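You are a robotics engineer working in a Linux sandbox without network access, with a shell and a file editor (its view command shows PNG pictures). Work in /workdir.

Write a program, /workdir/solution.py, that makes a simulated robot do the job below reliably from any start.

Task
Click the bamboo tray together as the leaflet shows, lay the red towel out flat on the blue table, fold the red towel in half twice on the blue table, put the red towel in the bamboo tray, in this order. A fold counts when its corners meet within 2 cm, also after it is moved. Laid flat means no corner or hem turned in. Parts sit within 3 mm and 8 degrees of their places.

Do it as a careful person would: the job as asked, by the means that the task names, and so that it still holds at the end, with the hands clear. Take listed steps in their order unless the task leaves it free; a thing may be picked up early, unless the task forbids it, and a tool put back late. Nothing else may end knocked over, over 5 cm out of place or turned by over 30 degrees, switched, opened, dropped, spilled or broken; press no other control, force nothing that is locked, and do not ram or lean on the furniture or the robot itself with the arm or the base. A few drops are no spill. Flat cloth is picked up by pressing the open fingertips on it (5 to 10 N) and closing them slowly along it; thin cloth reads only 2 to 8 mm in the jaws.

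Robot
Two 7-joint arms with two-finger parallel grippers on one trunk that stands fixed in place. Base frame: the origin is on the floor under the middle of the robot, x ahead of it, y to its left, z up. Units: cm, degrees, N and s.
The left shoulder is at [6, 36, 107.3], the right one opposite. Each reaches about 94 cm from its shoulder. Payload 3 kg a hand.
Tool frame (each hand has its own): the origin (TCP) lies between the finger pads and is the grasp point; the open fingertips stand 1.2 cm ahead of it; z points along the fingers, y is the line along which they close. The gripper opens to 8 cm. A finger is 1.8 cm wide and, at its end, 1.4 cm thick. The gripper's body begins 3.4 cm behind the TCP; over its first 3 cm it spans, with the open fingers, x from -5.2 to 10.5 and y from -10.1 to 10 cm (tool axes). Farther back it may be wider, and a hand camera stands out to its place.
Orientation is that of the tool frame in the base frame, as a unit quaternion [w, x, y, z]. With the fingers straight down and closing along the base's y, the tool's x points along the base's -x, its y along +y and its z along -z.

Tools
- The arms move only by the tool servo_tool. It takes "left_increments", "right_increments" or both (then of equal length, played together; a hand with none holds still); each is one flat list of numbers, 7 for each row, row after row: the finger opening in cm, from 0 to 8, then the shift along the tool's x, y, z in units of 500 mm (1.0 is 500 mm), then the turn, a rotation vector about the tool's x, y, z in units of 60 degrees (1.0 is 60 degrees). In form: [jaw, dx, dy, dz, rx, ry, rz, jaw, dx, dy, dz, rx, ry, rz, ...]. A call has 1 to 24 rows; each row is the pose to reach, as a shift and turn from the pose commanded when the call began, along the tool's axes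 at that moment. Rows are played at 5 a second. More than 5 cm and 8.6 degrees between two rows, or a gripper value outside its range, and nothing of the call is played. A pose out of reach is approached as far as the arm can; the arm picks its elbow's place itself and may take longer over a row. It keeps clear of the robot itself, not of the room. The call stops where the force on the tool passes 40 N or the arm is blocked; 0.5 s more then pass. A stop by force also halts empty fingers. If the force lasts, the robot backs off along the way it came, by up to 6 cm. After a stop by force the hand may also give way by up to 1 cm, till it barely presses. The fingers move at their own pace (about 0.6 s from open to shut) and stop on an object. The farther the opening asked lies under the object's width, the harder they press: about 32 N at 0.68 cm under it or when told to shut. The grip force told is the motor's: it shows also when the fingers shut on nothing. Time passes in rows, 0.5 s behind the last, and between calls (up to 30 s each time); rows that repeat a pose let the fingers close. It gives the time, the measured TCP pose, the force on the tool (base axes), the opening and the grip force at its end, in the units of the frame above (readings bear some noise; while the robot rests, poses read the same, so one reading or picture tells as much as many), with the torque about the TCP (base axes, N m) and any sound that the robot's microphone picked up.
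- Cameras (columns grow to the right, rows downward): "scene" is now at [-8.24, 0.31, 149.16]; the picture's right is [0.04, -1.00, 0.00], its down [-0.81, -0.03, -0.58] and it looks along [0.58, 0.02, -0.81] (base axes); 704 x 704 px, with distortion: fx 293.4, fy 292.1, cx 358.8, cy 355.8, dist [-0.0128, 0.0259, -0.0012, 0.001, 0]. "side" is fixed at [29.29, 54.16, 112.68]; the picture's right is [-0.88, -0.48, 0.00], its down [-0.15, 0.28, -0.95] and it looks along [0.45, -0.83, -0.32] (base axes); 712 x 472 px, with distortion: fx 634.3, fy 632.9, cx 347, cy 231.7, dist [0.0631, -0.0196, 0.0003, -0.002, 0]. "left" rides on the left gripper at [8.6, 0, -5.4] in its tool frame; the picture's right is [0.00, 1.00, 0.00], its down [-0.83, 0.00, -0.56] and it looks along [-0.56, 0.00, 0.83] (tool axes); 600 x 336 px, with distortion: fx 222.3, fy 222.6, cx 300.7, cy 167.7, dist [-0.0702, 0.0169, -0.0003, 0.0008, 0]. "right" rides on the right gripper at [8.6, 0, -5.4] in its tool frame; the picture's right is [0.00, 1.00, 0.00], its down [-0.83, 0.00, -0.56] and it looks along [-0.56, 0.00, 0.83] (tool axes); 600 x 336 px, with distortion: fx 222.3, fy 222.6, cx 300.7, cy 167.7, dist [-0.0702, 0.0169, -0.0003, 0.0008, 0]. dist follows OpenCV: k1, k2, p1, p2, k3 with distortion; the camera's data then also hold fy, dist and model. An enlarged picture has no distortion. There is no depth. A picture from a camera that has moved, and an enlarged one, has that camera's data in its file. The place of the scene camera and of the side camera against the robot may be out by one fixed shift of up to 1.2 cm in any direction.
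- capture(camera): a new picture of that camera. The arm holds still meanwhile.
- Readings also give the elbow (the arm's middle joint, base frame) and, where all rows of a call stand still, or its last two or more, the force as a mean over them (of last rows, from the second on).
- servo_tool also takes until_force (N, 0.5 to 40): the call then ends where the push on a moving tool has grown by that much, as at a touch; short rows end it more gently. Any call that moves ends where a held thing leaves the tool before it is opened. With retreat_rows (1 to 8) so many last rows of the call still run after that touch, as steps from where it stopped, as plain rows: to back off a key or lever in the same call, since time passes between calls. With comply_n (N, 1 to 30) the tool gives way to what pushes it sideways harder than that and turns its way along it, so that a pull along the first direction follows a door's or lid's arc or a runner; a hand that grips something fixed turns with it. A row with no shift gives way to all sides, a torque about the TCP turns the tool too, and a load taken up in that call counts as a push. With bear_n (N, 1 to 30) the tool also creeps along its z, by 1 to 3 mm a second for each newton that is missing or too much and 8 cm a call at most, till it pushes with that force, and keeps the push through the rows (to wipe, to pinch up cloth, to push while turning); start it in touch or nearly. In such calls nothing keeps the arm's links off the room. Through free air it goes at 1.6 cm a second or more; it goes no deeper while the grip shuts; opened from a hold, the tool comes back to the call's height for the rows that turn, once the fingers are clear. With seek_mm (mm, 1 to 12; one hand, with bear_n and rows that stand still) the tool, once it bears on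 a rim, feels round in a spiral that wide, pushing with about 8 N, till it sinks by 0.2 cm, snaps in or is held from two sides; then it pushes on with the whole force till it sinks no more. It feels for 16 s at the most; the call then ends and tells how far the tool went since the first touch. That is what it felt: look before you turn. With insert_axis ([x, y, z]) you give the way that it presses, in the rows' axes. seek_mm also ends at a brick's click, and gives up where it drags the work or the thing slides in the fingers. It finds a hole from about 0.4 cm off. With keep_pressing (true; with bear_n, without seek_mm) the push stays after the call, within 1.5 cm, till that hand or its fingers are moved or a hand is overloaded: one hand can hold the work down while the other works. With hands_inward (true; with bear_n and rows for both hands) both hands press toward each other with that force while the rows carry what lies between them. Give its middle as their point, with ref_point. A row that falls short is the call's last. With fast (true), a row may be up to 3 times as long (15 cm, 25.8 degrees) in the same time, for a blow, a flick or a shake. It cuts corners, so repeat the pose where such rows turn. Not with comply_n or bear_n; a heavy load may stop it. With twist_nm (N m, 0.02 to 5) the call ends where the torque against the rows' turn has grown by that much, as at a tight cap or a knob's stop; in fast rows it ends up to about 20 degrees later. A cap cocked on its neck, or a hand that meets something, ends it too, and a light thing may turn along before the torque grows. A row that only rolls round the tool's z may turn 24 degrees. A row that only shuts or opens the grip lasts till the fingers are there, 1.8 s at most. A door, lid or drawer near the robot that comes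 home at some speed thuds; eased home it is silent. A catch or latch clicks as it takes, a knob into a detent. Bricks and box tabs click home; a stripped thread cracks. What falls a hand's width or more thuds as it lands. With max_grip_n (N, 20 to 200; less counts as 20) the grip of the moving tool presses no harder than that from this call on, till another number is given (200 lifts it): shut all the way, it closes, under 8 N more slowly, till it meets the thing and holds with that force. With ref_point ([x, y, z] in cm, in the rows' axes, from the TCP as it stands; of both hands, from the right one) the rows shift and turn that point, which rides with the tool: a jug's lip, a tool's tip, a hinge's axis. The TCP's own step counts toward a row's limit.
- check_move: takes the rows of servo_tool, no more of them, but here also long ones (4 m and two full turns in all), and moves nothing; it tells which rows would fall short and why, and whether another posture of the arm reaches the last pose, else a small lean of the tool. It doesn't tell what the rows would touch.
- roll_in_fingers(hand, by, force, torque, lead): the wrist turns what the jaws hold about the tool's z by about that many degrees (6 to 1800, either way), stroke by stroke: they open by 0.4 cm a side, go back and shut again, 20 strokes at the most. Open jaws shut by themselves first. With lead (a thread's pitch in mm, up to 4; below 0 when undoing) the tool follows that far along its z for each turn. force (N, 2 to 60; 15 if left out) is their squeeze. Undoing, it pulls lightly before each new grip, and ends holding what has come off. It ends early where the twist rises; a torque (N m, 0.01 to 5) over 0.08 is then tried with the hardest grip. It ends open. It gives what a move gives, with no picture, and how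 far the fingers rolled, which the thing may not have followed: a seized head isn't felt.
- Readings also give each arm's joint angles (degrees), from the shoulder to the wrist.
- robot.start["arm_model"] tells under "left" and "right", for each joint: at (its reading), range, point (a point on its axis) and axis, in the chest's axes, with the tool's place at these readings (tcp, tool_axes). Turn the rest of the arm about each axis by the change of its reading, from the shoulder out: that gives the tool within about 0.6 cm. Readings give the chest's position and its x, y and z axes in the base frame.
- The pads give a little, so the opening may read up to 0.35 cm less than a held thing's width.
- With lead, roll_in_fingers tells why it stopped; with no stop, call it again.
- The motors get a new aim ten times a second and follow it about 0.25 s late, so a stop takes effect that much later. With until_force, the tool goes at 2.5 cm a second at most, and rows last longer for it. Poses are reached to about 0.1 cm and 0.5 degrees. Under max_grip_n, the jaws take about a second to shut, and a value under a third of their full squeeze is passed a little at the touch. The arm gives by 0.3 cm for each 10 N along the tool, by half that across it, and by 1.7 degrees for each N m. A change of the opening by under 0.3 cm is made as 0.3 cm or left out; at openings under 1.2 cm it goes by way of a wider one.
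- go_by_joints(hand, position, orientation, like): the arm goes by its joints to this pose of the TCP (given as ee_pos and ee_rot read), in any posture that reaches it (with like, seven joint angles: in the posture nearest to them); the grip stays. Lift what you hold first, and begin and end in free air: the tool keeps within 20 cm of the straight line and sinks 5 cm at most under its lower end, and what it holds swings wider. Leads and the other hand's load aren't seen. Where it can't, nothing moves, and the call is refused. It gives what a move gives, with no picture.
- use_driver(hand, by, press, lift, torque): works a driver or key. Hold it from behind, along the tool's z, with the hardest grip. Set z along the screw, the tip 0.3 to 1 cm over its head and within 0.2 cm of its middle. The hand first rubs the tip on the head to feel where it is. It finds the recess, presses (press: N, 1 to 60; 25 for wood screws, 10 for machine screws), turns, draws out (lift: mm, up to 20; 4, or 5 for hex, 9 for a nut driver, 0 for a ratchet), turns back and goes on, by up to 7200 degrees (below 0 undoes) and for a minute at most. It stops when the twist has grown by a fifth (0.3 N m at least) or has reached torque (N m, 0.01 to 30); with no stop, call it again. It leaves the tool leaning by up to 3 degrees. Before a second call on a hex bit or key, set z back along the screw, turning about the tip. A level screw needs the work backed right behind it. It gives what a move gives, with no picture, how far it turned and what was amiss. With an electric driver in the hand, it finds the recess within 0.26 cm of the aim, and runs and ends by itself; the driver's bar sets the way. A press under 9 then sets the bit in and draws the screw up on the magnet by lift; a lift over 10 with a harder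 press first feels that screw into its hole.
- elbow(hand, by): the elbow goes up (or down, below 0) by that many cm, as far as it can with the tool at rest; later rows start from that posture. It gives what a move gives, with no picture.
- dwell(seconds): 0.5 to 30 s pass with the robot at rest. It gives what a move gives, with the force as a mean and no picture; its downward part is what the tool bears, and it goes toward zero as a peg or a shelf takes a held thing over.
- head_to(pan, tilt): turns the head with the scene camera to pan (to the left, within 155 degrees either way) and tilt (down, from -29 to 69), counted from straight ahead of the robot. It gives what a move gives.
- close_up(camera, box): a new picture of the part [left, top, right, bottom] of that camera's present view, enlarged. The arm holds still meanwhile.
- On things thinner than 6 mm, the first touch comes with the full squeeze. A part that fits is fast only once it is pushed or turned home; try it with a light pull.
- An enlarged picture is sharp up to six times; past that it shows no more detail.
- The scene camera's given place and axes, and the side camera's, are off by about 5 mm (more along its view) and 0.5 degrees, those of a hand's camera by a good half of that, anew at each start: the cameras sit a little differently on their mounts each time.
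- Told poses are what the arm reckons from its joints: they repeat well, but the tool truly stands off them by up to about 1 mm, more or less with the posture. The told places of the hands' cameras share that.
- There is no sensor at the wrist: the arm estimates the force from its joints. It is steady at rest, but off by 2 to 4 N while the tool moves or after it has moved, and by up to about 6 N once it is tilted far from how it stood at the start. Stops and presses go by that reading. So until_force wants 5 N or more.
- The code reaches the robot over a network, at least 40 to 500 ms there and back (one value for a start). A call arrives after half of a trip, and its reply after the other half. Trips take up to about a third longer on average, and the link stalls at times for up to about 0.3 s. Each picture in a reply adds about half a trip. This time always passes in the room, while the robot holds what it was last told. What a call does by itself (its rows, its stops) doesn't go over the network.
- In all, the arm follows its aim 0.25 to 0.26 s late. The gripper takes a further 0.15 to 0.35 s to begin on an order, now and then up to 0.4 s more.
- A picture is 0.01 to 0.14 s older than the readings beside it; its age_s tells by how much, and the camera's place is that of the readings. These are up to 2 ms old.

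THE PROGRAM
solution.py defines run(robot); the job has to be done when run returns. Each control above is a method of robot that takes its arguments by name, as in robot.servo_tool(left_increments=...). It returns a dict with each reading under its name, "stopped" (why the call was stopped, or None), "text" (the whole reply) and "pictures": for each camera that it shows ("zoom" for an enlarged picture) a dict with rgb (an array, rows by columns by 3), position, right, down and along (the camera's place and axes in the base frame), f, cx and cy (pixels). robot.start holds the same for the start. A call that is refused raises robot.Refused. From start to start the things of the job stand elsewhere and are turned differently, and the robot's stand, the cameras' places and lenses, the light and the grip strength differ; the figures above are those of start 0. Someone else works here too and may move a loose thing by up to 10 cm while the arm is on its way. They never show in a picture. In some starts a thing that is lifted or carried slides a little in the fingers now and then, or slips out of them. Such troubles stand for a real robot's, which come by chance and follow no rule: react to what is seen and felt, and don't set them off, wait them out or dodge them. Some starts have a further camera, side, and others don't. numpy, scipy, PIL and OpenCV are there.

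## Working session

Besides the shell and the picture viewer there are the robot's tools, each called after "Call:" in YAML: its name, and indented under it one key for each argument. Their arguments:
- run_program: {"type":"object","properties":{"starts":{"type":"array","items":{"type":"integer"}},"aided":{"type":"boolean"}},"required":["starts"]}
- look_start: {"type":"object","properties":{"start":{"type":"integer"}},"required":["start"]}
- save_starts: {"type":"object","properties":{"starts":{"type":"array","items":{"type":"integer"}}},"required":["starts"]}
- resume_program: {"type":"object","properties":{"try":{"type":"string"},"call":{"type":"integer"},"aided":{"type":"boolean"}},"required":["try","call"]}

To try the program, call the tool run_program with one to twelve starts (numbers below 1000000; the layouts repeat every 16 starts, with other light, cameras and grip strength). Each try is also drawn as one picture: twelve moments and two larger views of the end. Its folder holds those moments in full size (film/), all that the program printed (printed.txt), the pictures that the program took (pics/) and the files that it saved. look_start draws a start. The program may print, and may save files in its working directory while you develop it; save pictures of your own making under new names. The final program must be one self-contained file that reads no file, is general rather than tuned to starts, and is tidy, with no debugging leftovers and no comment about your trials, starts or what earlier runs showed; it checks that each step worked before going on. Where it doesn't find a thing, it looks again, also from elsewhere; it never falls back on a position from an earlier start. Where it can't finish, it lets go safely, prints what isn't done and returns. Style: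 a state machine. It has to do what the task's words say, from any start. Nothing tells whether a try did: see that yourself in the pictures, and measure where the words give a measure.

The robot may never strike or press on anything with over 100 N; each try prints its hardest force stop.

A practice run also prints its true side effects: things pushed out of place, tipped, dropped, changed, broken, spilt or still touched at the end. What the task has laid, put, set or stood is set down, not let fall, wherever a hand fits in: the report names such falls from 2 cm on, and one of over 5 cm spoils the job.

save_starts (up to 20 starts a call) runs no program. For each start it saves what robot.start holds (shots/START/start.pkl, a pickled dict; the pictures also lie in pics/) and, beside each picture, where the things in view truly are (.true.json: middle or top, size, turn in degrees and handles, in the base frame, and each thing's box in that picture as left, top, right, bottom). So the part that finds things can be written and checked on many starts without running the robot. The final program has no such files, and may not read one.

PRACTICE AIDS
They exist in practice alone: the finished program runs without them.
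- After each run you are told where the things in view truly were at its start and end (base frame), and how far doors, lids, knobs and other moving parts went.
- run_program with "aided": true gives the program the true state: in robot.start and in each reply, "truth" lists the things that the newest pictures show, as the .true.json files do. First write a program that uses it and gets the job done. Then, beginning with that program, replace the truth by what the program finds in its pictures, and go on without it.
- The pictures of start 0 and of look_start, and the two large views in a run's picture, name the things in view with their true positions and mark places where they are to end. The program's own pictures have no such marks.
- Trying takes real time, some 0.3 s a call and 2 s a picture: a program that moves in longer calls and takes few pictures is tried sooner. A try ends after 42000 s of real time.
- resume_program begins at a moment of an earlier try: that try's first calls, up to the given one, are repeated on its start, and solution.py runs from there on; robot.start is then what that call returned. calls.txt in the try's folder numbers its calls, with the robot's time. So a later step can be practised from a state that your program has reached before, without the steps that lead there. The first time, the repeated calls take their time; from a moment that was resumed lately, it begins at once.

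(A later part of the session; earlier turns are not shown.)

```bash
cd /workdir && wc -l src/*.py dev/*.py && cat src/i_towel.py
```

```text
    94 src/a_geo.py
   107 src/b_shapes.py
   214 src/c_view.py
   150 src/d_find.py
   174 src/e_arms.py
    39 src/f_eyes.py
   132 src/g_place.py
   326 src/h_assembly.py
   436 src/i_towel.py
    47 src/z_job.py
    63 dev/base0.py
     6 dev/build.py
     8 dev/data.py
    43 dev/devtools.py
    62 dev/dry.py
    65 dev/e1.py
    51 dev/e2.py
    23 dev/e3.py
    45 dev/e4.py
    29 dev/e5.py
    29 dev/e6.py
     4 dev/ed.py
    87 dev/ex.py
    49 dev/ex2.py
   334 dev/g_tray_old.py
     4 dev/ids.py
    31 dev/kin.py
    41 dev/lib.py
     7 dev/mkexp.py
    23 dev/mont.py
    63 dev/p1.py
    14 dev/p2.py
   126 dev/p3.py
    10 dev/p4.py
    12 dev/show.py
    27 dev/t1.py
    22 dev/t10.py
    19 dev/t11.py
    12 dev/t12.py
    14 dev/t13.py
    11 dev/t14.py
    42 dev/t15.py
    19 dev/t16.py
    17 dev/t16b.py
    14 dev/t17.py
     2 dev/t18.py
    10 dev/t19.py
    28 dev/t2.py
    11 dev/t20.py
    14 dev/t21.py
    22 dev/t22.py
    14 dev/t23.py
    19 dev/t24.py
    24 dev/t3.py
     8 dev/t4.py
    16 dev/t5.py
    12 dev/t6.py
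    24 dev/t7.py
    23 dev/t8.py
    24 dev/t9.py
    18 dev/truth.py
     6 dev/x1.py
     9 dev/x2.py
  3429 total


# ---------------------------------------------------------------- the towel

LENGTH, WIDTH = 49.9, 35.4      # of the towel
LOW = TOP + 0.7                 # fingertips just above flat cloth
PINCH = 4.5                     # opening of the fingers for a pinch
MARGIN = 2.6                    # a fold leaves the towel about this far from the table's edge
OVERHANG = 1.9                  # so much cloth beyond the table's edge lets a finger get under it
SCOOP = 45                      # lean of the hands that take cloth at the table's edge
BESIDE = 2.3                    # how far from the ends of that edge they take it
OUTWARD, ALONG = (0, 180), (180, 180)
ACROSS = list(itertools.product((90, 270), repeat=2))


class Hold(collections.namedtuple("Hold", "middle way span headings lean")):
    """Both hands on the towel: the middle between their fingertips, the bearing and the distance from the
    right hand to the left, their cameras' headings counted from that bearing, and how their wrists lean."""

    def pose(self, hand):
        return tips_at(self.middle + SIDE[hand] * self.span / 2 * toward(self.way),
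                       self.way + self.headings[HANDS.index(hand)], self.lean)

    def poses(self):
        return {hand: self.pose(hand) for hand in HANDS}

    def strain(self):
        return sum(strain(hand, self.pose(hand)) for hand in HANDS)

    def at(self, x=None, y=None, z=None, **changes):
        middle = [old if new is None else new for old, new in zip(self.middle, (x, y, z))]
        return self._replace(middle=np.array(middle), **changes)

    def __repr__(s): return "Hold(%s way %.0f span %.1f %s lean %s)" % (s.middle, s.way, s.span, s.headings, s.lean[:2])  #DEV
    def towards(self, other, count=4):
        """Holds that lead evenly to another one."""
        return [Hold(*(np.add(a, np.subtract(b, a) * k / count) for a, b in zip(self, other)))
                for k in range(1, count + 1)]


def easiest(hold):
    """A hold on the table that leans about the fingers' closing line, no more than the reach asks for."""
    side = toward(hold.way + hold.headings[0])
    return min((hold.at(z=LOW + abs(lean) / 65, lean=lean * side) for lean in (0, 8, -8, 15, -15, 21, -21)),
               key=lambda option: option.strain() + np.linalg.norm(option.lean) / 100)


class Laundry(Workplace):
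    """The states that lay the towel flat, fold it and put it in the tray."""

    towel = None                # its outline at the last look
    folds = 0
    depth = None                # of the folded towel, measured while all of it lay on the table
    tugs = 0                    # how often it was smoothed since it was laid down
    rumpled = ()                # where the fingers last let go of it

    @property
    def middle(self):
        """Where, along the table, both hands reach the towel best."""
        return 0.73 * self.front - 21

    def see_towel(self):
        self.arms.park(jaw=PINCH)
        view = self.eyes.scene((self.front - 8, self.front + 58), (self.middle - 38, self.middle + 58))
        self.towel = Outline(view, self.table)
        log("  towel", view.n, self.towel.area / LENGTH / WIDTH, self.towel.sides, self.towel.flaws, self.towel.dent)  #DEV
        log("   seen", self.towel.corners[:, :2].ravel(), "true", *true_towel(view))  #DEV
        return self.towel

    def lead(self, *holds, step=3.0, **options):
        """Carry the towel through holds."""
        arrived = self.arms.follow({hand: [hold.pose(hand) for hold in holds] for hand in HANDS}, step, **options)
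        if any(self.arms.jaw[hand] == 0 and self.arms.width(hand) < 0.1 for hand in HANDS):
            raise Trouble("the towel has slipped out of the fingers")
        if not arrived and "until_force" not in options:
            raise Trouble("the hands do not get through with the towel")

    def pinch(self, goals, slack=None):
        """Press open fingertips on the cloth, push it together by the slack, and shut them."""
        arms = self.arms
        arms.travel({hand: raised(goal, 8) for hand, goal in goals.items()}, jaw=PINCH)
        waiting = dict(goals)
        for _ in range(3):
            arms.follow({hand: [goal] for hand, goal in waiting.items()}, step=2.5)
            pushed = {hand: shift(*(slack[hand] if slack else ())) @ arms.pose(hand) for hand in waiting}
            arms.play({hand: [(PINCH, arms.pose(hand))] * 3 + [(opening, pushed[hand]) for opening in (PINCH, 2.5, 0)]
                       for hand in waiting}, bear_n=8)
            log("  pinch", [(h, tips(arms.pose(h)), arms.width(h)) for h in waiting])  #DEV
            waiting = {hand: goal for hand, goal in waiting.items() if arms.width(hand) < 0.1}
            if not waiting:
                return
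            arms.follow({hand: [raised(goal, 2)] * 5 for hand, goal in waiting.items()}, jaw=PINCH)
        raise Trouble("the towel does not come up in the fingers")

    def let_go(self, hands, way):
        """Open a little and stroke the pinched ridge out along the way the cloth was drawn."""
        self.arms.grip(hands, 1.6)
        self.arms.follow({hand: [shift(*(4 * way + 0.5 * Z)) @ self.arms.pose(hand)] for hand in hands}, step=1.5)
        self.arms.rise(hands, 12)

    def tug(self, hold, goal):
        """Press the fingertips on the cloth and slide it along with them."""
        arms = self.arms
        arms.travel(hold.at(z=TOP + 7).poses(), jaw=1.3)
        self.lead(hold, step=2.5)
        steps = int(np.clip(max(apart(hold.pose(hand), goal.pose(hand)) @ [0.7, 0.15] for hand in HANDS) + 3, 4, 19))
        holds = [hold] * 4 + hold.towards(goal, steps) + [goal]
        arms.play({hand: [(1.3, step.pose(hand)) for step in holds] for hand in HANDS}, bear_n=V.press)
        log("  tugged", [(tips(arms.pose(h)), arms.force(h)) for h in HANDS])  #DEV
        arms.rise(HANDS, 8)

    def draw_towel_aside(self):
        """Draw the towel to the left by its left edge, to bare what lies under it."""
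        cloth = self.see_towel().cloth
        strip = cloth[(np.abs(cloth[:, 0] - np.median(cloth[:, 0])) < 3) & on_table(self.table, cloth, 1)]
        if strip[:, 1].min() > self.table[1, 3] + 20 or strip[:, 1].max() > self.table[1, 3] + 62:
            raise Trouble(f"the {self.kind} is not in sight")
        goal = tips_at((strip[:, 0].mean(), strip[:, 1].max() - 3.5, LOW), 180)
        self.pinch({"left": goal})
        self.arms.move("left", raised(goal, 0.6), shift(0, 11, 0.6) @ goal, shift(0, 12, 0) @ goal, step=2.5)
        self.let_go(["left"], Y)
        return self.find_parts

    def bring_tray(self, y):
        """Slide the tray near the table's front, lengthwise, unless it stands there; tells whether it did."""
        self.arms.park()
        self.follow_tray()
        goal = shift(self.front + 14.5, y, TOP) @ turn(Z, wrap(90, bearing(self.tray[:3, 0]), 180))
        there = np.all(apart(self.tray, goal) < [2, 4])
        log("  tray", spot(self.tray), bearing(self.tray[:3, 0]), "goal", spot(goal), there)  #DEV
        if not there:
            self.slide_tray(goal)
        return there

    def clear_table(self):
        """Move the tray to the right, out of the towel's way."""
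        self.bring_tray(max(self.table[1, 3] - TABLE_SIZE[1] / 2 + 18, self.middle - 50))
        return self.judge_towel

    def lies_open(self):
        """Whether all four corners show, with no more than wrinkles between them."""
        towel = self.towel
        sides = np.roll(towel.sides, towel.first) - [LENGTH, WIDTH] * 2
        seen = on_table(self.table, towel.corners, 0.8)
        return (np.all((sides < 2.5) & (sides > -6)) and towel.flaws[seen].max(initial=0) < 6.5
                and towel.area > 0.87 * LENGTH * WIDTH)

    def lies_folded(self):
        """Whether the outline is that of the folds made so far."""
        size = np.array([LENGTH / 2, WIDTH / self.folds])
        return np.all(np.abs(self.towel.sides - np.tile(size, 2)) < 3) and 0.85 < self.towel.area / size.prod() < 1.2

    def front_edge(self):
        """Both ends of the folded towel's front edge; once over the table's edge, it is reckoned from the back."""
        left, right, back = (self.towel.square_corner(k) for k in (0, 1, 3))
        if self.depth is None:
            self.depth = back[0] - left[0]
        elif min(left[0], right[0]) < self.front + 0.5:
            left[0] = right[0] = back[0] - self.depth
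        return left, right

    def judge_towel(self):
        """Go on from how the towel lies."""
        self.see_towel()
        if self.folds and self.lies_folded():
            log("  front edge", *self.front_edge(), "depth", self.depth, "front", self.front)  #DEV
            if any(abs(self.front - OVERHANG - end[0]) > 0.7 for end in self.front_edge()):
                return self.draw_to_edge
            return self.fold_again if self.folds == 1 else self.stow
        self.folds = 0
        if not self.lies_open():
            return self.spread
        if not on_table(self.table, self.towel.rim, 0.4).all() or self.crease_hold().strain() > 0.3:
            return self.drag
        slack = max(slack for slack, _ in self.lines())
        log("  slack", np.array([slack for slack, _ in self.lines()]), self.tugs)  #DEV
        if slack < 0.7 + 0.1 * self.tugs and self.towel.dent < 1.8:
            return self.fold
        return self.smooth if self.tugs < 8 else self.spread

    def holds_at(self, points, choices):
        """The ways to share two points of the cloth between the hands, each with its cost."""
        usable = self.towel.cloth[on_table(self.table, self.towel.cloth, 2)]
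        near = [point if on_table(self.table, point, 0.5) else usable[np.linalg.norm(usable - point, axis=1).argmin()]
                for point in points]
        for (left, right), headings in itertools.product((near, near[::-1]), choices):
            hold = easiest(Hold((left + right) / 2, wrap(bearing(left - right), 90), np.linalg.norm(left - right),
                                headings, 0 * X))
            yield 4 * hold.strain() + (abs(hold.way - 90) / 105) ** 6 + np.linalg.norm(np.subtract(near, points)) / 2, hold

    def corner_points(self, side, along, across):
        """Points just inside both corners of a side."""
        a, b = self.towel.corners[[side, (side + 1) % 4]]
        edge = unit(b - a)
        return [a + along * edge + across * np.cross(Z, edge), b - along * edge + across * np.cross(Z, edge)]

    def lines(self):
        """Lines along and across the open towel: how much is lost in wrinkles, and two points near the ends."""
        towel = self.towel
        for k, size in enumerate((LENGTH, WIDTH)):
            a, b, c, d = np.roll(towel.corners, -towel.first - k, 0)
            for share in (2.5 / (LENGTH + WIDTH - size), 0.5, 1 - 2.5 / (LENGTH + WIDTH - size)):
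                start, way = a + (d - a) * share, unit(b + (c - b) * share - a - (d - a) * share)
                along = (towel.cloth - start)[np.abs((towel.cloth - start) @ np.cross(Z, way)) < 0.6] @ way
                yield size - np.ptp(along), [start + (along.min() + 2.2) * way, start + (along.max() - 2.2) * way]

    def smooth(self):
        """Pull the wrinkles out of the line that has most of them."""
        options = [(cost - slack, hold, slack) for slack, points in self.lines()
                   for cost, hold in self.holds_at(points, [ACROSS[0], ALONG, OUTWARD])]
        _, hold, slack = min(options, key=lambda item: item[0])
        log("  smooth", slack, hold)  #DEV
        self.tugs += 1
        self.tug(hold, hold.at(span=hold.span + slack + 0.8))
        return self.judge_towel

    def drag(self):
        """Draw the open towel, by the side that leads, toward where it is folded."""
        towel, target = self.towel, np.array([self.front + 20.5, self.middle + 6, TOP])
        middle, edges = towel.corners.mean(0), np.roll(towel.corners, -1, 0) - towel.corners
        side = np.argmin(np.cross(Z, edges / towel.sides[:, None]) @ (target - middle))
        swing = wrap(90 - bearing(edges[towel.first] - edges[towel.first + 2]), 0, 180)
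        options = []
        for cost, hold in self.holds_at(self.corner_points(side, 2.5, 2.2), [ACROSS[0], ALONG, OUTWARD]):
            goal = hold.at(*carry(shift(*target) @ turn(Z, swing), hold.middle - middle), way=hold.way + swing)
            goal = easiest(goal.at(span=hold.span + 0.5))
            options.append((cost + 4 * goal.strain(), hold, goal))
        cost, hold, goal = min(options, key=lambda item: item[0])
        log("  drag", cost, hold, goal)  #DEV
        if cost > 8:
            return self.spread
        self.tug(hold, goal)
        return self.judge_towel

    def aloft(self, hold):
        return hold.at(self.front + 20, self.middle + 5, TOP + 37, way=90, lean=-15 * X)

    def corner_hold(self):
        """The best hold for lifting the towel: a long side, within reach, whose corners lie clean."""
        towel, options = self.towel, []
        flaws = np.minimum(towel.flaws, 15) / 10 + [
            2.5 * any(np.linalg.norm(corner - point) < 9 for point in self.rumpled) for corner in towel.corners]
        for side, length in enumerate(towel.sides):
            ends = [side, (side + 1) % 4]
            merit = (length + 8 * abs(unit(np.diff(towel.corners[ends], axis=0)[0])[0])) / 3 - flaws[ends].sum()
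            options += [(cost - merit + sum(step.strain() for step in hold.towards(self.aloft(hold))), hold)
                        for cost, hold in self.holds_at(self.corner_points(side, 3.2, 1.2), ACROSS)]
        log("  corners", np.array([cost for cost, _ in options]).reshape(4, -1).min(1))  #DEV
        return min(options, key=lambda item: item[0])[1]

    def take_corners(self):
        """Pinch two corners; where they lie too close for both hands, one is drawn away first."""
        hold = self.corner_hold()
        log("  hold", hold)  #DEV
        if hold.span > 27:
            self.pinch(hold.poses(), {hand: -SIDE[hand] * PINCH / 2 * toward(hold.way) for hand in HANDS})
            return hold.at(span=hold.span - PINCH)
        first, second = sorted(HANDS, key=lambda hand: hold.pose(hand)[0, 3])
        wide = hold.at(*(hold.middle + SIDE[first] * (28 - hold.span) / 2 * toward(hold.way)), span=28)
        self.pinch({first: hold.pose(first)})
        self.arms.move(first, raised(hold.pose(first), 3), raised(wide.pose(first), 3), step=2.5)
        V.peek(self)  #DEV
        self.pinch({second: hold.pose(second)})
        return wide

    def spread(self):
        """Lift the towel by two corners, draw them apart and lay it down again."""
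        arms, x = self.arms, self.front
        if self.towel.area < 0.4 * LENGTH * WIDTH:
            arms.travel({"left": looking_at(self.towel.cloth.mean(0), 38, 180, 22)})
            self.towel = Outline(self.eyes.hand("left"), self.table, TOP + 0.8)
            log("  from above", self.towel.corners[:, :2].ravel(), self.towel.flaws)  #DEV
            arms.park()
        hold = self.take_corners()
        hold = hold.at(z=TOP + 12, span=hold.span - 1)
        high = self.aloft(hold)
        self.lead(hold, *hold.towards(high))
        self.lead(high.at(span=LENGTH - 3), step=0.3, until_force=5)
        high = high.at(span=np.linalg.norm(tips(arms.pose("left")) - tips(arms.pose("right"))) - V.ease)
        log("  stretched", high.span, arms.width("left"), arms.width("right"), arms.force("left"), arms.force("right"))  #DEV
        if V.lay == "A":
            far = high.at(x + 42, z=TOP + 35, lean=-42 * X)
            low = high.at(x + 5, z=LOW + 0.6, lean=0 * X)
            self.lead(high, far.at(z=TOP + 37), far, rest=4)
            V.peek(self)  #DEV
            self.lead(*far.towards(low), step=2.5)
        else:
            near = high.at(x - 5, lean=0 * X)
            low = high.at(x + 36.5, z=LOW + 0.9, lean=-18 * X)
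            self.lead(high, near, rest=4)
            V.peek(self)  #DEV
            self.lead(near.at(z=TOP + 26), near.at(x + 8, z=TOP + 20), low.at(x + 30, z=TOP + 8), low, step=2.5)
        low = low.at(z=low.middle[2] - 0.6)
        self.lead(low)
        self.rumpled, self.tugs = [tips(pose) for pose in low.poses().values()], 0
        arms.grip(HANDS, 3.0)
        self.lead(low.at(span=low.span + 8), low.at(span=low.span + 8, z=TOP + 12), step=1.5)
        return self.judge_towel

    def crease_hold(self):
        """The hold at both ends of the flat towel's short middle line."""
        towel, first = self.towel, self.towel.first
        ends = [(towel.corners[k] + towel.corners[(k + 1) % 4]) / 2 for k in (first, first + 2)]
        right, left = sorted(ends, key=lambda end: end @ toward(20))
        middle, way = (left + right) / 2, unit(left - right)
        along = (towel.cloth - middle)[np.abs((towel.cloth - middle) @ np.cross(Z, way)) < 1] @ way
        middle += (along.min() + along.max()) / 2 * way + (LOW + 0.25 - TOP) * Z
        return Hold(middle, bearing(way), np.ptp(along) - 5, ALONG, -16 * way)

    def fold(self):
        """Lift the towel by its short middle line till both halves hang, and lay them down sideways."""
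        hold = self.crease_hold()
        bow = (hold.middle - self.towel.corners.mean(0)) @ toward(hold.way)
        log("  crease", hold, "bow", bow)  #DEV
        self.pinch(hold.poses())
        hold = hold.at(z=TOP + 26.5)
        high = hold.at(self.front + MARGIN + WIDTH / 2 + max(bow, 0) / 2, self.middle + 19, way=0, lean=-16 * X - 14 * Y)
        low = high.at(y=self.middle - 10.5, z=LOW + 0.2, lean=-22 * X)
        self.lead(hold)
        self.lead(*hold.towards(high))
        self.lead(*high.towards(low), low.at(y=self.middle - 12.5))
        self.let_go(HANDS, -Y)
        self.folds, self.depth = 1, None
        return self.judge_towel

    def draw_to_edge(self):
        """Slide the folded towel till its front edge stands out over the table's."""
        left, right = self.front_edge()
        way, middle = bearing(left - right), (left + right) / 2
        inset = 4.6 if middle[0] > self.front - OVERHANG else self.depth - 4.6
        hold = easiest(Hold(middle + inset * toward(way - 90), way, np.linalg.norm(left - right) - 5, OUTWARD, 0 * X))
        hold = hold.at(z=hold.middle[2] + 0.3 * self.folds)
        self.tug(hold, hold.at(self.front - OVERHANG + inset, way=90))
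        return self.judge_towel

    def scoop(self):
        """Get a finger of each hand under the cloth that overhangs the table, and shut the other down on it."""
        arms, (left, right), wide = self.arms, self.front_edge(), 6.5

        def under(x, z, opening=wide):
            lower = np.array([self.front + x, (left + right)[1] / 2, TOP + z])
            return Hold(lower + turn(Y, -SCOOP)[:3, 0] * opening / 2, 90, (left - right)[1] - 2 * BESIDE, OUTWARD, -SCOOP * X)

        arms.travel(under(-4, 14).at(lean=0 * X).poses(), jaw=wide)
        arms.follow({hand: [pose] for hand, pose in under(-4, 10).poses().items()})
        for hand, like in zip(HANDS, ([25, 0, 12, 160, -120, 30, 63], [8, 20, 40, 140, -103, 45, 46])):
            log("  posture", hand, np.round(arms.reading[hand + "_joint angles"]), apart(arms.pose(hand), under(-4, 10).pose(hand)))  #DEV
            if V.like: arms.repose(hand, under(-4, 10).pose(hand), like)
        self.lead(under(-4, -3.5), under(-0.6, -3.5), under(-0.45, 0.1), under(0.1, 0.6), step=1.5)
        V.peek(self, "left")  #DEV
        openings = [*np.arange(wide - 0.8, 1.25, -0.8), 0, 0, 0]
        arms.play({hand: [(now, under(0.1, 0.6, before).pose(hand)) for before, now in zip([wide] + openings, openings)]
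                   for hand in HANDS})
        log("  clamped", [(arms.width(h), arms.force(h)) for h in HANDS], tips(arms.pose("left")))  #DEV
        V.peek(self, "left")  #DEV
        hold = under(0, 5, 0)
        self.lead(hold)
        return hold

    def withdraw(self, hold):
        """Raise the open hands from the table's edge and set them upright."""
        self.lead(hold.at(z=TOP + 10), hold.at(self.front + 10, z=TOP + 18, lean=0 * X), step=4)

    def fold_again(self):
        """Lift the towel by its front edge, lay it down with the back edge in front, and fold the one onto the other."""
        x = self.front
        taken = x + 0.1 - self.front_edge()[0][0]
        free = WIDTH - taken
        hold = self.scoop()
        up = hold.at(x - 4.5, z=TOP + free + 2.5, lean=0 * X)
        self.lead(up.at(x + 3, lean=-10 * X))
        self.lead(up, step=1.5, rest=3)
        V.peek(self)  #DEV
        out = hold.at(x + MARGIN + free - V.loss, z=TOP + 14, lean=-10 * X)
        self.lead(up.at(z=TOP + free - 5), up.at(x + 6, z=TOP + free - 8), out, step=2.5)
        for _ in range(3):
            view = self.eyes.scene((x - 8, x + 30), (out.middle[1] - 22, out.middle[1] + 22))
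            left, right = map(Outline(view, self.table).square_corner, (0, 1))
            log("  out", view.n, taken, tips(self.arms.pose("left")), "tail", left, right, *true_towel(view))  #DEV
            short = x + MARGIN - min(left[0], right[0])
            if short < 1.6:
                break
            out = out.at(out.middle[0] + short)
            self.lead(out, step=1.5)
        way = bearing(left - right)
        if abs(way - 90) > 12 or abs(short) > 4 or abs(np.linalg.norm(left - right) - LENGTH / 2) > 3:
            raise Trouble("the towel does not trail straight from the hands")
        edge, back = left - (hold.span / 2 + BESIDE) * toward(way), toward(way - 90)

        def over(along, z, lean):
            return hold.at(*(edge + along * back + z * Z), way=way, lean=-lean * back)

        end = taken + V.back
        self.lead(over(WIDTH / 2, 14.5, 18), over(end + 3, 4.8, 38), over(end, 1.9, 38), step=2.5)
        V.peek(self, "left")  #DEV
        self.arms.grip(HANDS, 1.3)
        self.lead(over(end - 4, 4.5, 38), step=1.5)
        self.withdraw(over(end - 4, 4.5, 38))
        self.folds, self.depth = 2, None
        return self.judge_towel

    def stow(self):
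        """Bring the tray up, take the folded towel by its open edges and lay it in."""
        if not self.bring_tray(np.mean(self.front_edge(), 0)[1] - 32.5):
            return self.judge_towel
        hold, (x, y, _) = self.scoop(), spot(self.tray)
        high = hold.at(self.front + 4, z=TOP + 25, lean=-15 * X)
        way = wrap(bearing(self.tray[:3, 0]), 90, 180)

        def over(along, z):
            return high.at(*(np.array([x, y, TOP + z]) + along * toward(way - 90)), way=way)

        self.lead(high, over(7.5, 25), rest=4)
        V.peek(self)  #DEV
        self.lead(over(7.5, 17.5), over(-6.4, 3.3), step=2)
        V.peek(self, "left")  #DEV
        self.arms.grip(HANDS, 1.6)
        self.lead(over(-8.4, 3.5), over(-8.8, 14), step=1.5)
        self.see_towel()
        V.finish(self)  #DEV
        return None

    def put_towel_down(self):
        """Lower cloth that a hand still holds onto the table, and let go of it."""
        arms = self.arms
        holding = [hand for hand in HANDS if arms.jaw[hand] == 0 and arms.width(hand) >= 0.1]
        arms.follow({hand: [raised(arms.pose(hand), 6)] for hand in HANDS}, step=3)
        if holding:
            now = np.mean([tips(arms.pose(hand)) for hand in holding], 0)
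            for goal in ([self.front + 24, self.middle + 8, max(now[2], TOP + 26)], [self.front + 12, self.middle + 8, TOP + 3]):
                paths = {hand: [motion(np.r_[tips(pose) + goal - now, -slant(pose)]) @ shift(*-tips(pose)) @ pose]
                         for hand in holding for pose in [arms.pose(hand)]}
                arms.follow(paths, step=3)
                now = np.array(goal)
            arms.grip(holding, PINCH)
            arms.rise(holding, 12)
```

```bash
cd /workdir && cat src/z_job.py src/e_arms.py && cat dev/x1.py dev/devtools.py dev/build.py
```

```text
# ---------------------------------------------------------------- the job

class Job(Assembly, Laundry):
    """The state machine: each state is a method that gives the next state, or None at the end."""

    calibrated = False

    def carry_on(self):
        """Go on with the first step that is not done yet."""
        if not self.calibrated:
            return self.look_round
        if len(self.seated) < len(SITES):
            return self.find_parts
        return self.clear_table

    def recover(self):
        """Put down what the hands hold and take them out of the way."""
        if len(self.seated) < len(SITES):
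            self.put_part_down()
        else:
            self.put_towel_down()
        self.arms.park(jaw=8.0)
        return self.carry_on

    def work(self):
        state, visits = self.carry_on, collections.Counter()
        while state:
            key = state.__name__, len(self.seated)
            visits[key] += 1
            if state != self.carry_on: log("==", *key)  #DEV
            if visits[key] > LIMIT:
                break
            try:
                state = state()
            except (Trouble, self.arms.robot.Refused) as trouble:
                print(f"{state.__name__}: {trouble}")
                log("TROUBLE", trouble)  #DEV
                state = self.recover


LIMIT = 9


def run(robot):
    Job(robot).work()


# ---------------------------------------------------------------- arms

def hand_at(point, heading, lean=0.0):
    """Fingers down, the camera on the side of the heading; with lean the wrist moves to that side."""
    return shift(*point) @ turn(Z, heading) @ turn(X, 180) @ turn(Y, -lean)


def tips_at(point, heading, lean=np.zeros(3)):
    """The fingertips at a point; lean is a level vector, in degrees, along which the wrist leans over."""
    return motion(np.r_[point, np.cross(Z, lean)]) @ hand_at(TIP * Z, heading)


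def tips(pose):
    return carry(pose, TIP * Z)


def raised(pose, height):
    return shift(0, 0, height) @ pose


def shoulder(hand):
    return np.array([6.0, 36.0 * SIDE[hand], 107.3])


def slant(pose):
    """The rotation vector that tips a tool from straight down to its direction."""
    axis = np.cross(-Z, pose[:3, 2])
    return unit(axis + 1e-9 * X) * np.degrees(np.arccos(np.clip(-pose[2, 2], -1, 1)))


def winding(hand, pose):
    """How far the wrist is wound outward from the camera facing its shoulder; about -120 to 210 is in reach."""
    upright = motion(np.r_[0, 0, 0, -slant(pose)]) @ pose
    return wrap(-SIDE[hand] * (bearing(upright[:3, 0]) - bearing(shoulder(hand) - spot(pose))), 45)


def strain(hand, pose):
    """Zero for a pose that the arm reaches with ease, about 1 at its limits."""
    stretch = np.linalg.norm(carry(pose, -21 * Z) - shoulder(hand))
    return (max(0, stretch - 72, 31 - stretch) / 5) ** 2 + max(0, (abs(winding(hand, pose) - 45) - 120) / 35) ** 2


def fingers(opening):
    inner = opening / 2
    return [Prism([(-1.05, side * y, z) for y, z in ((inner, TIP), (inner + 1.4, TIP), (inner + 2.6, -3.4), (inner, -3.4))],
                  2.1 * X) for side in (1, -1)]


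def hand_shape(opening):
    return Shape([box((-5.2, 5.2), (-10.1, 10.1), (-10, -3.4)), box((5, 10.5), (-2.5, 2.5), (-10, -3.4)),
                  box((-5.5, 5.5), (-5.5, 5.5), (-28, -10)), *fingers(opening)], pitch=0.8)


def gap(shape, pose, others):
    """The least distance from a shape to other things (shape, pose); below zero where they overlap."""
    least = np.inf
    for other, other_pose in others:
        between = inverse(other_pose) @ pose
        least = min(least, other.distance(carry(between, shape.points)).min(),
                    shape.distance(carry(inverse(between), other.points)).min())
    return least


class Arms:
    """Moves the hands through poses of the base frame."""

    def __init__(self, robot):
        self.robot, self.reading = robot, robot.start
        self.jaw = dict.fromkeys(HANDS, 8.0)
        self.clicks = 0             # how often something was heard to click home

    def pose(self, hand):
        pose = shift(*self.reading[hand + "_ee_pos"])
        pose[:3, :3] = Rotation.from_quat(np.roll(self.reading[hand + "_ee_rot"], -1)).as_matrix()
        return pose

    def width(self, hand):
        return self.reading[hand + "_gripper_width"]

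    def force(self, hand):
        return np.array(self.reading[hand + "_wrist_force"])

    def increments(self, plan):
        return {hand + "_increments": [float(value) for jaw, pose in rows
                                       for value in (jaw, *difference(self.pose(hand), pose) / np.repeat([50, 60], 3))]
                for hand, rows in plan.items()}

    def play(self, plan, **options):
        """One call of rows (opening, pose) for each hand in the plan; tells whether it ran to its end."""
        self.reading = self.robot.servo_tool(**self.increments(plan), **options)
        self.jaw.update({hand: rows[-1][0] for hand, rows in plan.items()})
        self.clicks += bool(re.search("heard:.*(snap|click)", self.reading["text"]))
        note(self, plan, options)  #DEV
        return not self.reading["stopped"]

    def follow(self, paths, step=4.5, jaw=None, rest=0, **options):
        """Lead hands through their lists of poses, all together; tells whether they arrived."""
        self.jaw.update({hand: jaw for hand in paths if jaw is not None})
        limits = np.array([step, 20.0 if step > 5 else 8.0])
        if step > 5:
            options["fast"] = True
        waypoints = list(zip(*paths.values()))
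        while waypoints:
            now, rows = [self.pose(hand) for hand in paths], []
            for goals in waypoints:
                count = max(1, *(int(np.ceil((apart(a, b) / limits).max() - 0.05)) for a, b in zip(now, goals)))
                rows += [[a @ motion(difference(a, b) * (k + 1) / count) for a, b in zip(now, goals)]
                         for k in range(count)]
                now = goals
            rows += rows[-1:] * rest if len(rows) + rest <= 24 else []
            rows, waypoints = rows[:24], rows[24:]
            plan = {hand: [(self.jaw[hand], row[k]) for row in rows] for k, hand in enumerate(paths)}
            if not self.play(plan, **options):
                return False
            slack = [6, 20] if waypoints else [0.8, 3]
            if any(np.any(apart(self.pose(hand), plan[hand][-1][1]) > slack) for hand in paths):
                return False
        return True

    def move(self, hand, *poses, **options):
        return self.follow({hand: poses}, **options)

    def rise(self, hands, height, **options):
        return self.follow({hand: [raised(self.pose(hand), height)] for hand in hands}, **options)

    def grip(self, hands, opening, **options):
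        self.play({hand: [(opening, self.pose(hand))] for hand in hands}, **options)

    def route(self, hand, goal, height):
        """Poses up to a height, across with the wrist unwinding the way it can, and down to the goal."""
        start = self.pose(hand)
        a, b = (np.r_[spot(pose)[:2], max(height, pose[2, 3]), slant(pose), winding(hand, pose)] for pose in (start, goal))
        poses = []
        for share in np.linspace(0, 1, 4):
            state = a + (b - a) * share
            heading = bearing(shoulder(hand) - state[:3]) - SIDE[hand] * state[6]
            poses.append(motion(state[:6]) @ hand_at((0, 0, 0), heading))
        return poses + [goal]

    def travel(self, goals, height=TOP + 16, step=9.0, jaw=None):
        """Bring hands to poses in free air, changing an arm's posture if it falls short."""
        if not self.follow({hand: self.route(hand, goal, height) for hand, goal in goals.items()}, step, jaw, rest=1):
            if self.reading["stopped"]:
                raise Trouble("a hand was stopped on its way: " + self.reading["stopped"])
        for hand, goal in goals.items():
            if np.any(apart(self.pose(hand), goal) > [0.8, 3]) and not self.move(hand, goal):
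                self.rise([hand], max(0, height + 6 - self.pose(hand)[2, 3]))
                self.repose(hand, raised(goal, max(0, height + 6 - goal[2, 3])))
                if not self.move(hand, goal):
                    raise Trouble(f"the {hand} hand does not reach its goal")

    def repose(self, hand, goal, like=None):
        """Go to a pose by the joints, which frees an arm from an awkward posture."""
        w_last = Rotation.from_matrix(goal[:3, :3]).as_quat()
        try:
            self.reading = self.robot.go_by_joints(hand=hand, position=spot(goal).tolist(),
                                                   orientation=np.roll(w_last, 1).tolist(), **({"like": like} if like else {}))
            note(self, {}, "joints")  #DEV
        except self.robot.Refused as refusal:
            raise Trouble(f"the {hand} arm finds no posture: {refusal}")

    def park(self, hands=HANDS, jaw=None):
        """Take hands out to the sides, clear of the table and of the scene camera's view."""
        goals = {hand: hand_at((35, 50 * SIDE[hand], 108), 180) for hand in hands}
        away = {hand: goal for hand, goal in goals.items() if np.any(apart(self.pose(hand), goal) > [1, 3])}
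        if away:
            self.travel(away, TOP + 22, jaw=jaw)
        for hand, goal in goals.items():
            easy = np.array([27, -42, 0, 155, 0, 67, 26]) * [SIDE[hand], 1, 1, 1, 1, 1, SIDE[hand]]
            if SIDE[hand] * self.reading[hand + "_elbow"][1] < 27 or np.abs(self.reading[hand + "_joint angles"] - easy).max() > 60:
                log("  elbow", hand, self.reading[hand + "_elbow"], self.reading[hand + "_joint angles"])  #DEV
                self.repose(hand, goal, easy.tolist())
def run(robot):
    import time
    t=time.time()
    try: Job(robot).work()
    except Exception as e: log(traceback.format_exc()[-700:])
    log('END real',time.time()-t,'cpu',time.process_time())
import builtins, pickle, os, traceback
np.set_printoptions(precision=2,suppress=True,linewidth=220)
LOGT=[0]
def log(*a):
    with open('log.txt','a') as f: builtins.print('%6.1f'%LOGT[0],*['%.2f'%x if isinstance(x,(float,np.floating)) else x for x in a],file=f)
def extra(r): return [l[:110] for l in r['text'].split('\n') if l and not l.startswith(('stops so far','left_','right_','t:','chest','head','left j','right j','truth'))]
def note(arms,plan,options):
    r=arms.reading; LOGT[0]=r['t']; e=extra(r)
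    bad=[(h,apart(arms.pose(h),rows[-1][1])) for h,rows in plan.items() if np.any(apart(arms.pose(h),rows[-1][1])>[.8,3])]
    expected=isinstance(options,dict) and ('until_force' in options or 'seek_mm' in options or 'bear_n' in options)
    if expected: e=[l for l in e if 'heard' in l or 'short' in l or 'left the' in l]; bad=[]
    if e or bad or options=='joints':
        log('     !',options,e,bad,[(h,r[h+'_ee_pos'],np.round(r[h+'_joint angles']).astype(int).tolist()) for h in (plan or HANDS)] if bad or options=='joints' else '')
TRUTH={}; NPIC=[0]
def keep(eyes,camera,view,r):
    LOGT[0]=eyes.arms.reading['t']; NPIC[0]+=1
    z=dict(r['pictures']['zoom']); z['rgb']=cv2.imencode('.jpg',z['rgb'],[1,95])[1]
    view.n=NPIC[0]; view.truth=r.get('truth',[])
    with open('views.pkl','ab') as f: pickle.dump(dict(n=NPIC[0],t=LOGT[0],camera=camera,pic=z,error=eyes.error[camera],tint=view.tint,truth=view.truth,pose={h:eyes.arms.pose(h) for h in HANDS},width={h:eyes.arms.width(h) for h in HANDS}),f)
DEVNAMES={'board':'back board','block':'name block','rail':'black side rail','tray':'bamboo tray'}
def versus(view,kind,pose):
    sh=TRAY if kind=='tray' else SHAPES[kind]; c=carry(pose,(sh.low+sh.high)/2+[0,0,.38*(kind=='tray')])
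    ts=[t for t in view.truth if t['name']==DEVNAMES[kind] and 'centre' in t]
    if not ts: return ''
    t=min(ts,key=lambda t:np.linalg.norm(t['centre']-c))
    return 'err %s yaw %.1f tilt %s/%.1f'%(pose[:3,:3].T@(c-t['centre']),wrap(bearing(pose[:,0])-t['yaw']-90*(kind in('rail','tray')),0,180),t['tilt'],np.degrees(np.arccos(np.clip(pose[2,2],-1,1))))
def true_towel(view):
    for t in view.truth:
        if t['name']=='red towel':
            C=np.array(t['own_corners']); g=[round(float(np.linalg.norm(C[i]-C[j])),1) for i in range(4) for j in range(i)]
            return C.ravel().round(1).tolist(),t['top_z'],t['lies_open'],*(['GAPS',g] if min(g)<5 else [])
    return ()
class V:
    press=6; ease=0.5; like=True; loss=7.2; back=0.5; lay='A'; peeks=True
    @staticmethod
    def peek(job,hand=None):
        if not V.peeks: return
        if hand: view=job.eyes.take(hand,(170,110,430,336))
        else: view=job.eyes.take('scene',(130,80,570,520))
        log('   peek',view.n,[tips(job.arms.pose(h)) for h in HANDS],*true_towel(view))
    @staticmethod
    def finish(job):
        x,y,_=spot(job.tray); view=job.eyes.scene((x-22,x+22),(y-22,y+22)); log('FINAL',view.n,spot(job.tray),*true_towel(view))
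"""build.py [final] [extra dev files...]"""
import sys,glob,re
a=sys.argv[1:]; src=''.join(open(f).read() for f in sorted(glob.glob('/workdir/src/[a-z]_*.py')))
if a[:1]==['final']: src=''.join(l for l in src.splitlines(True) if '#DEV' not in l)
else: src+='\n'+''.join(open('/workdir/dev/'+f).read()+'\n' for f in ['devtools.py']+a)
compile(src,'solution.py','exec'); open('/workdir/solution.py','w').write(src)
```

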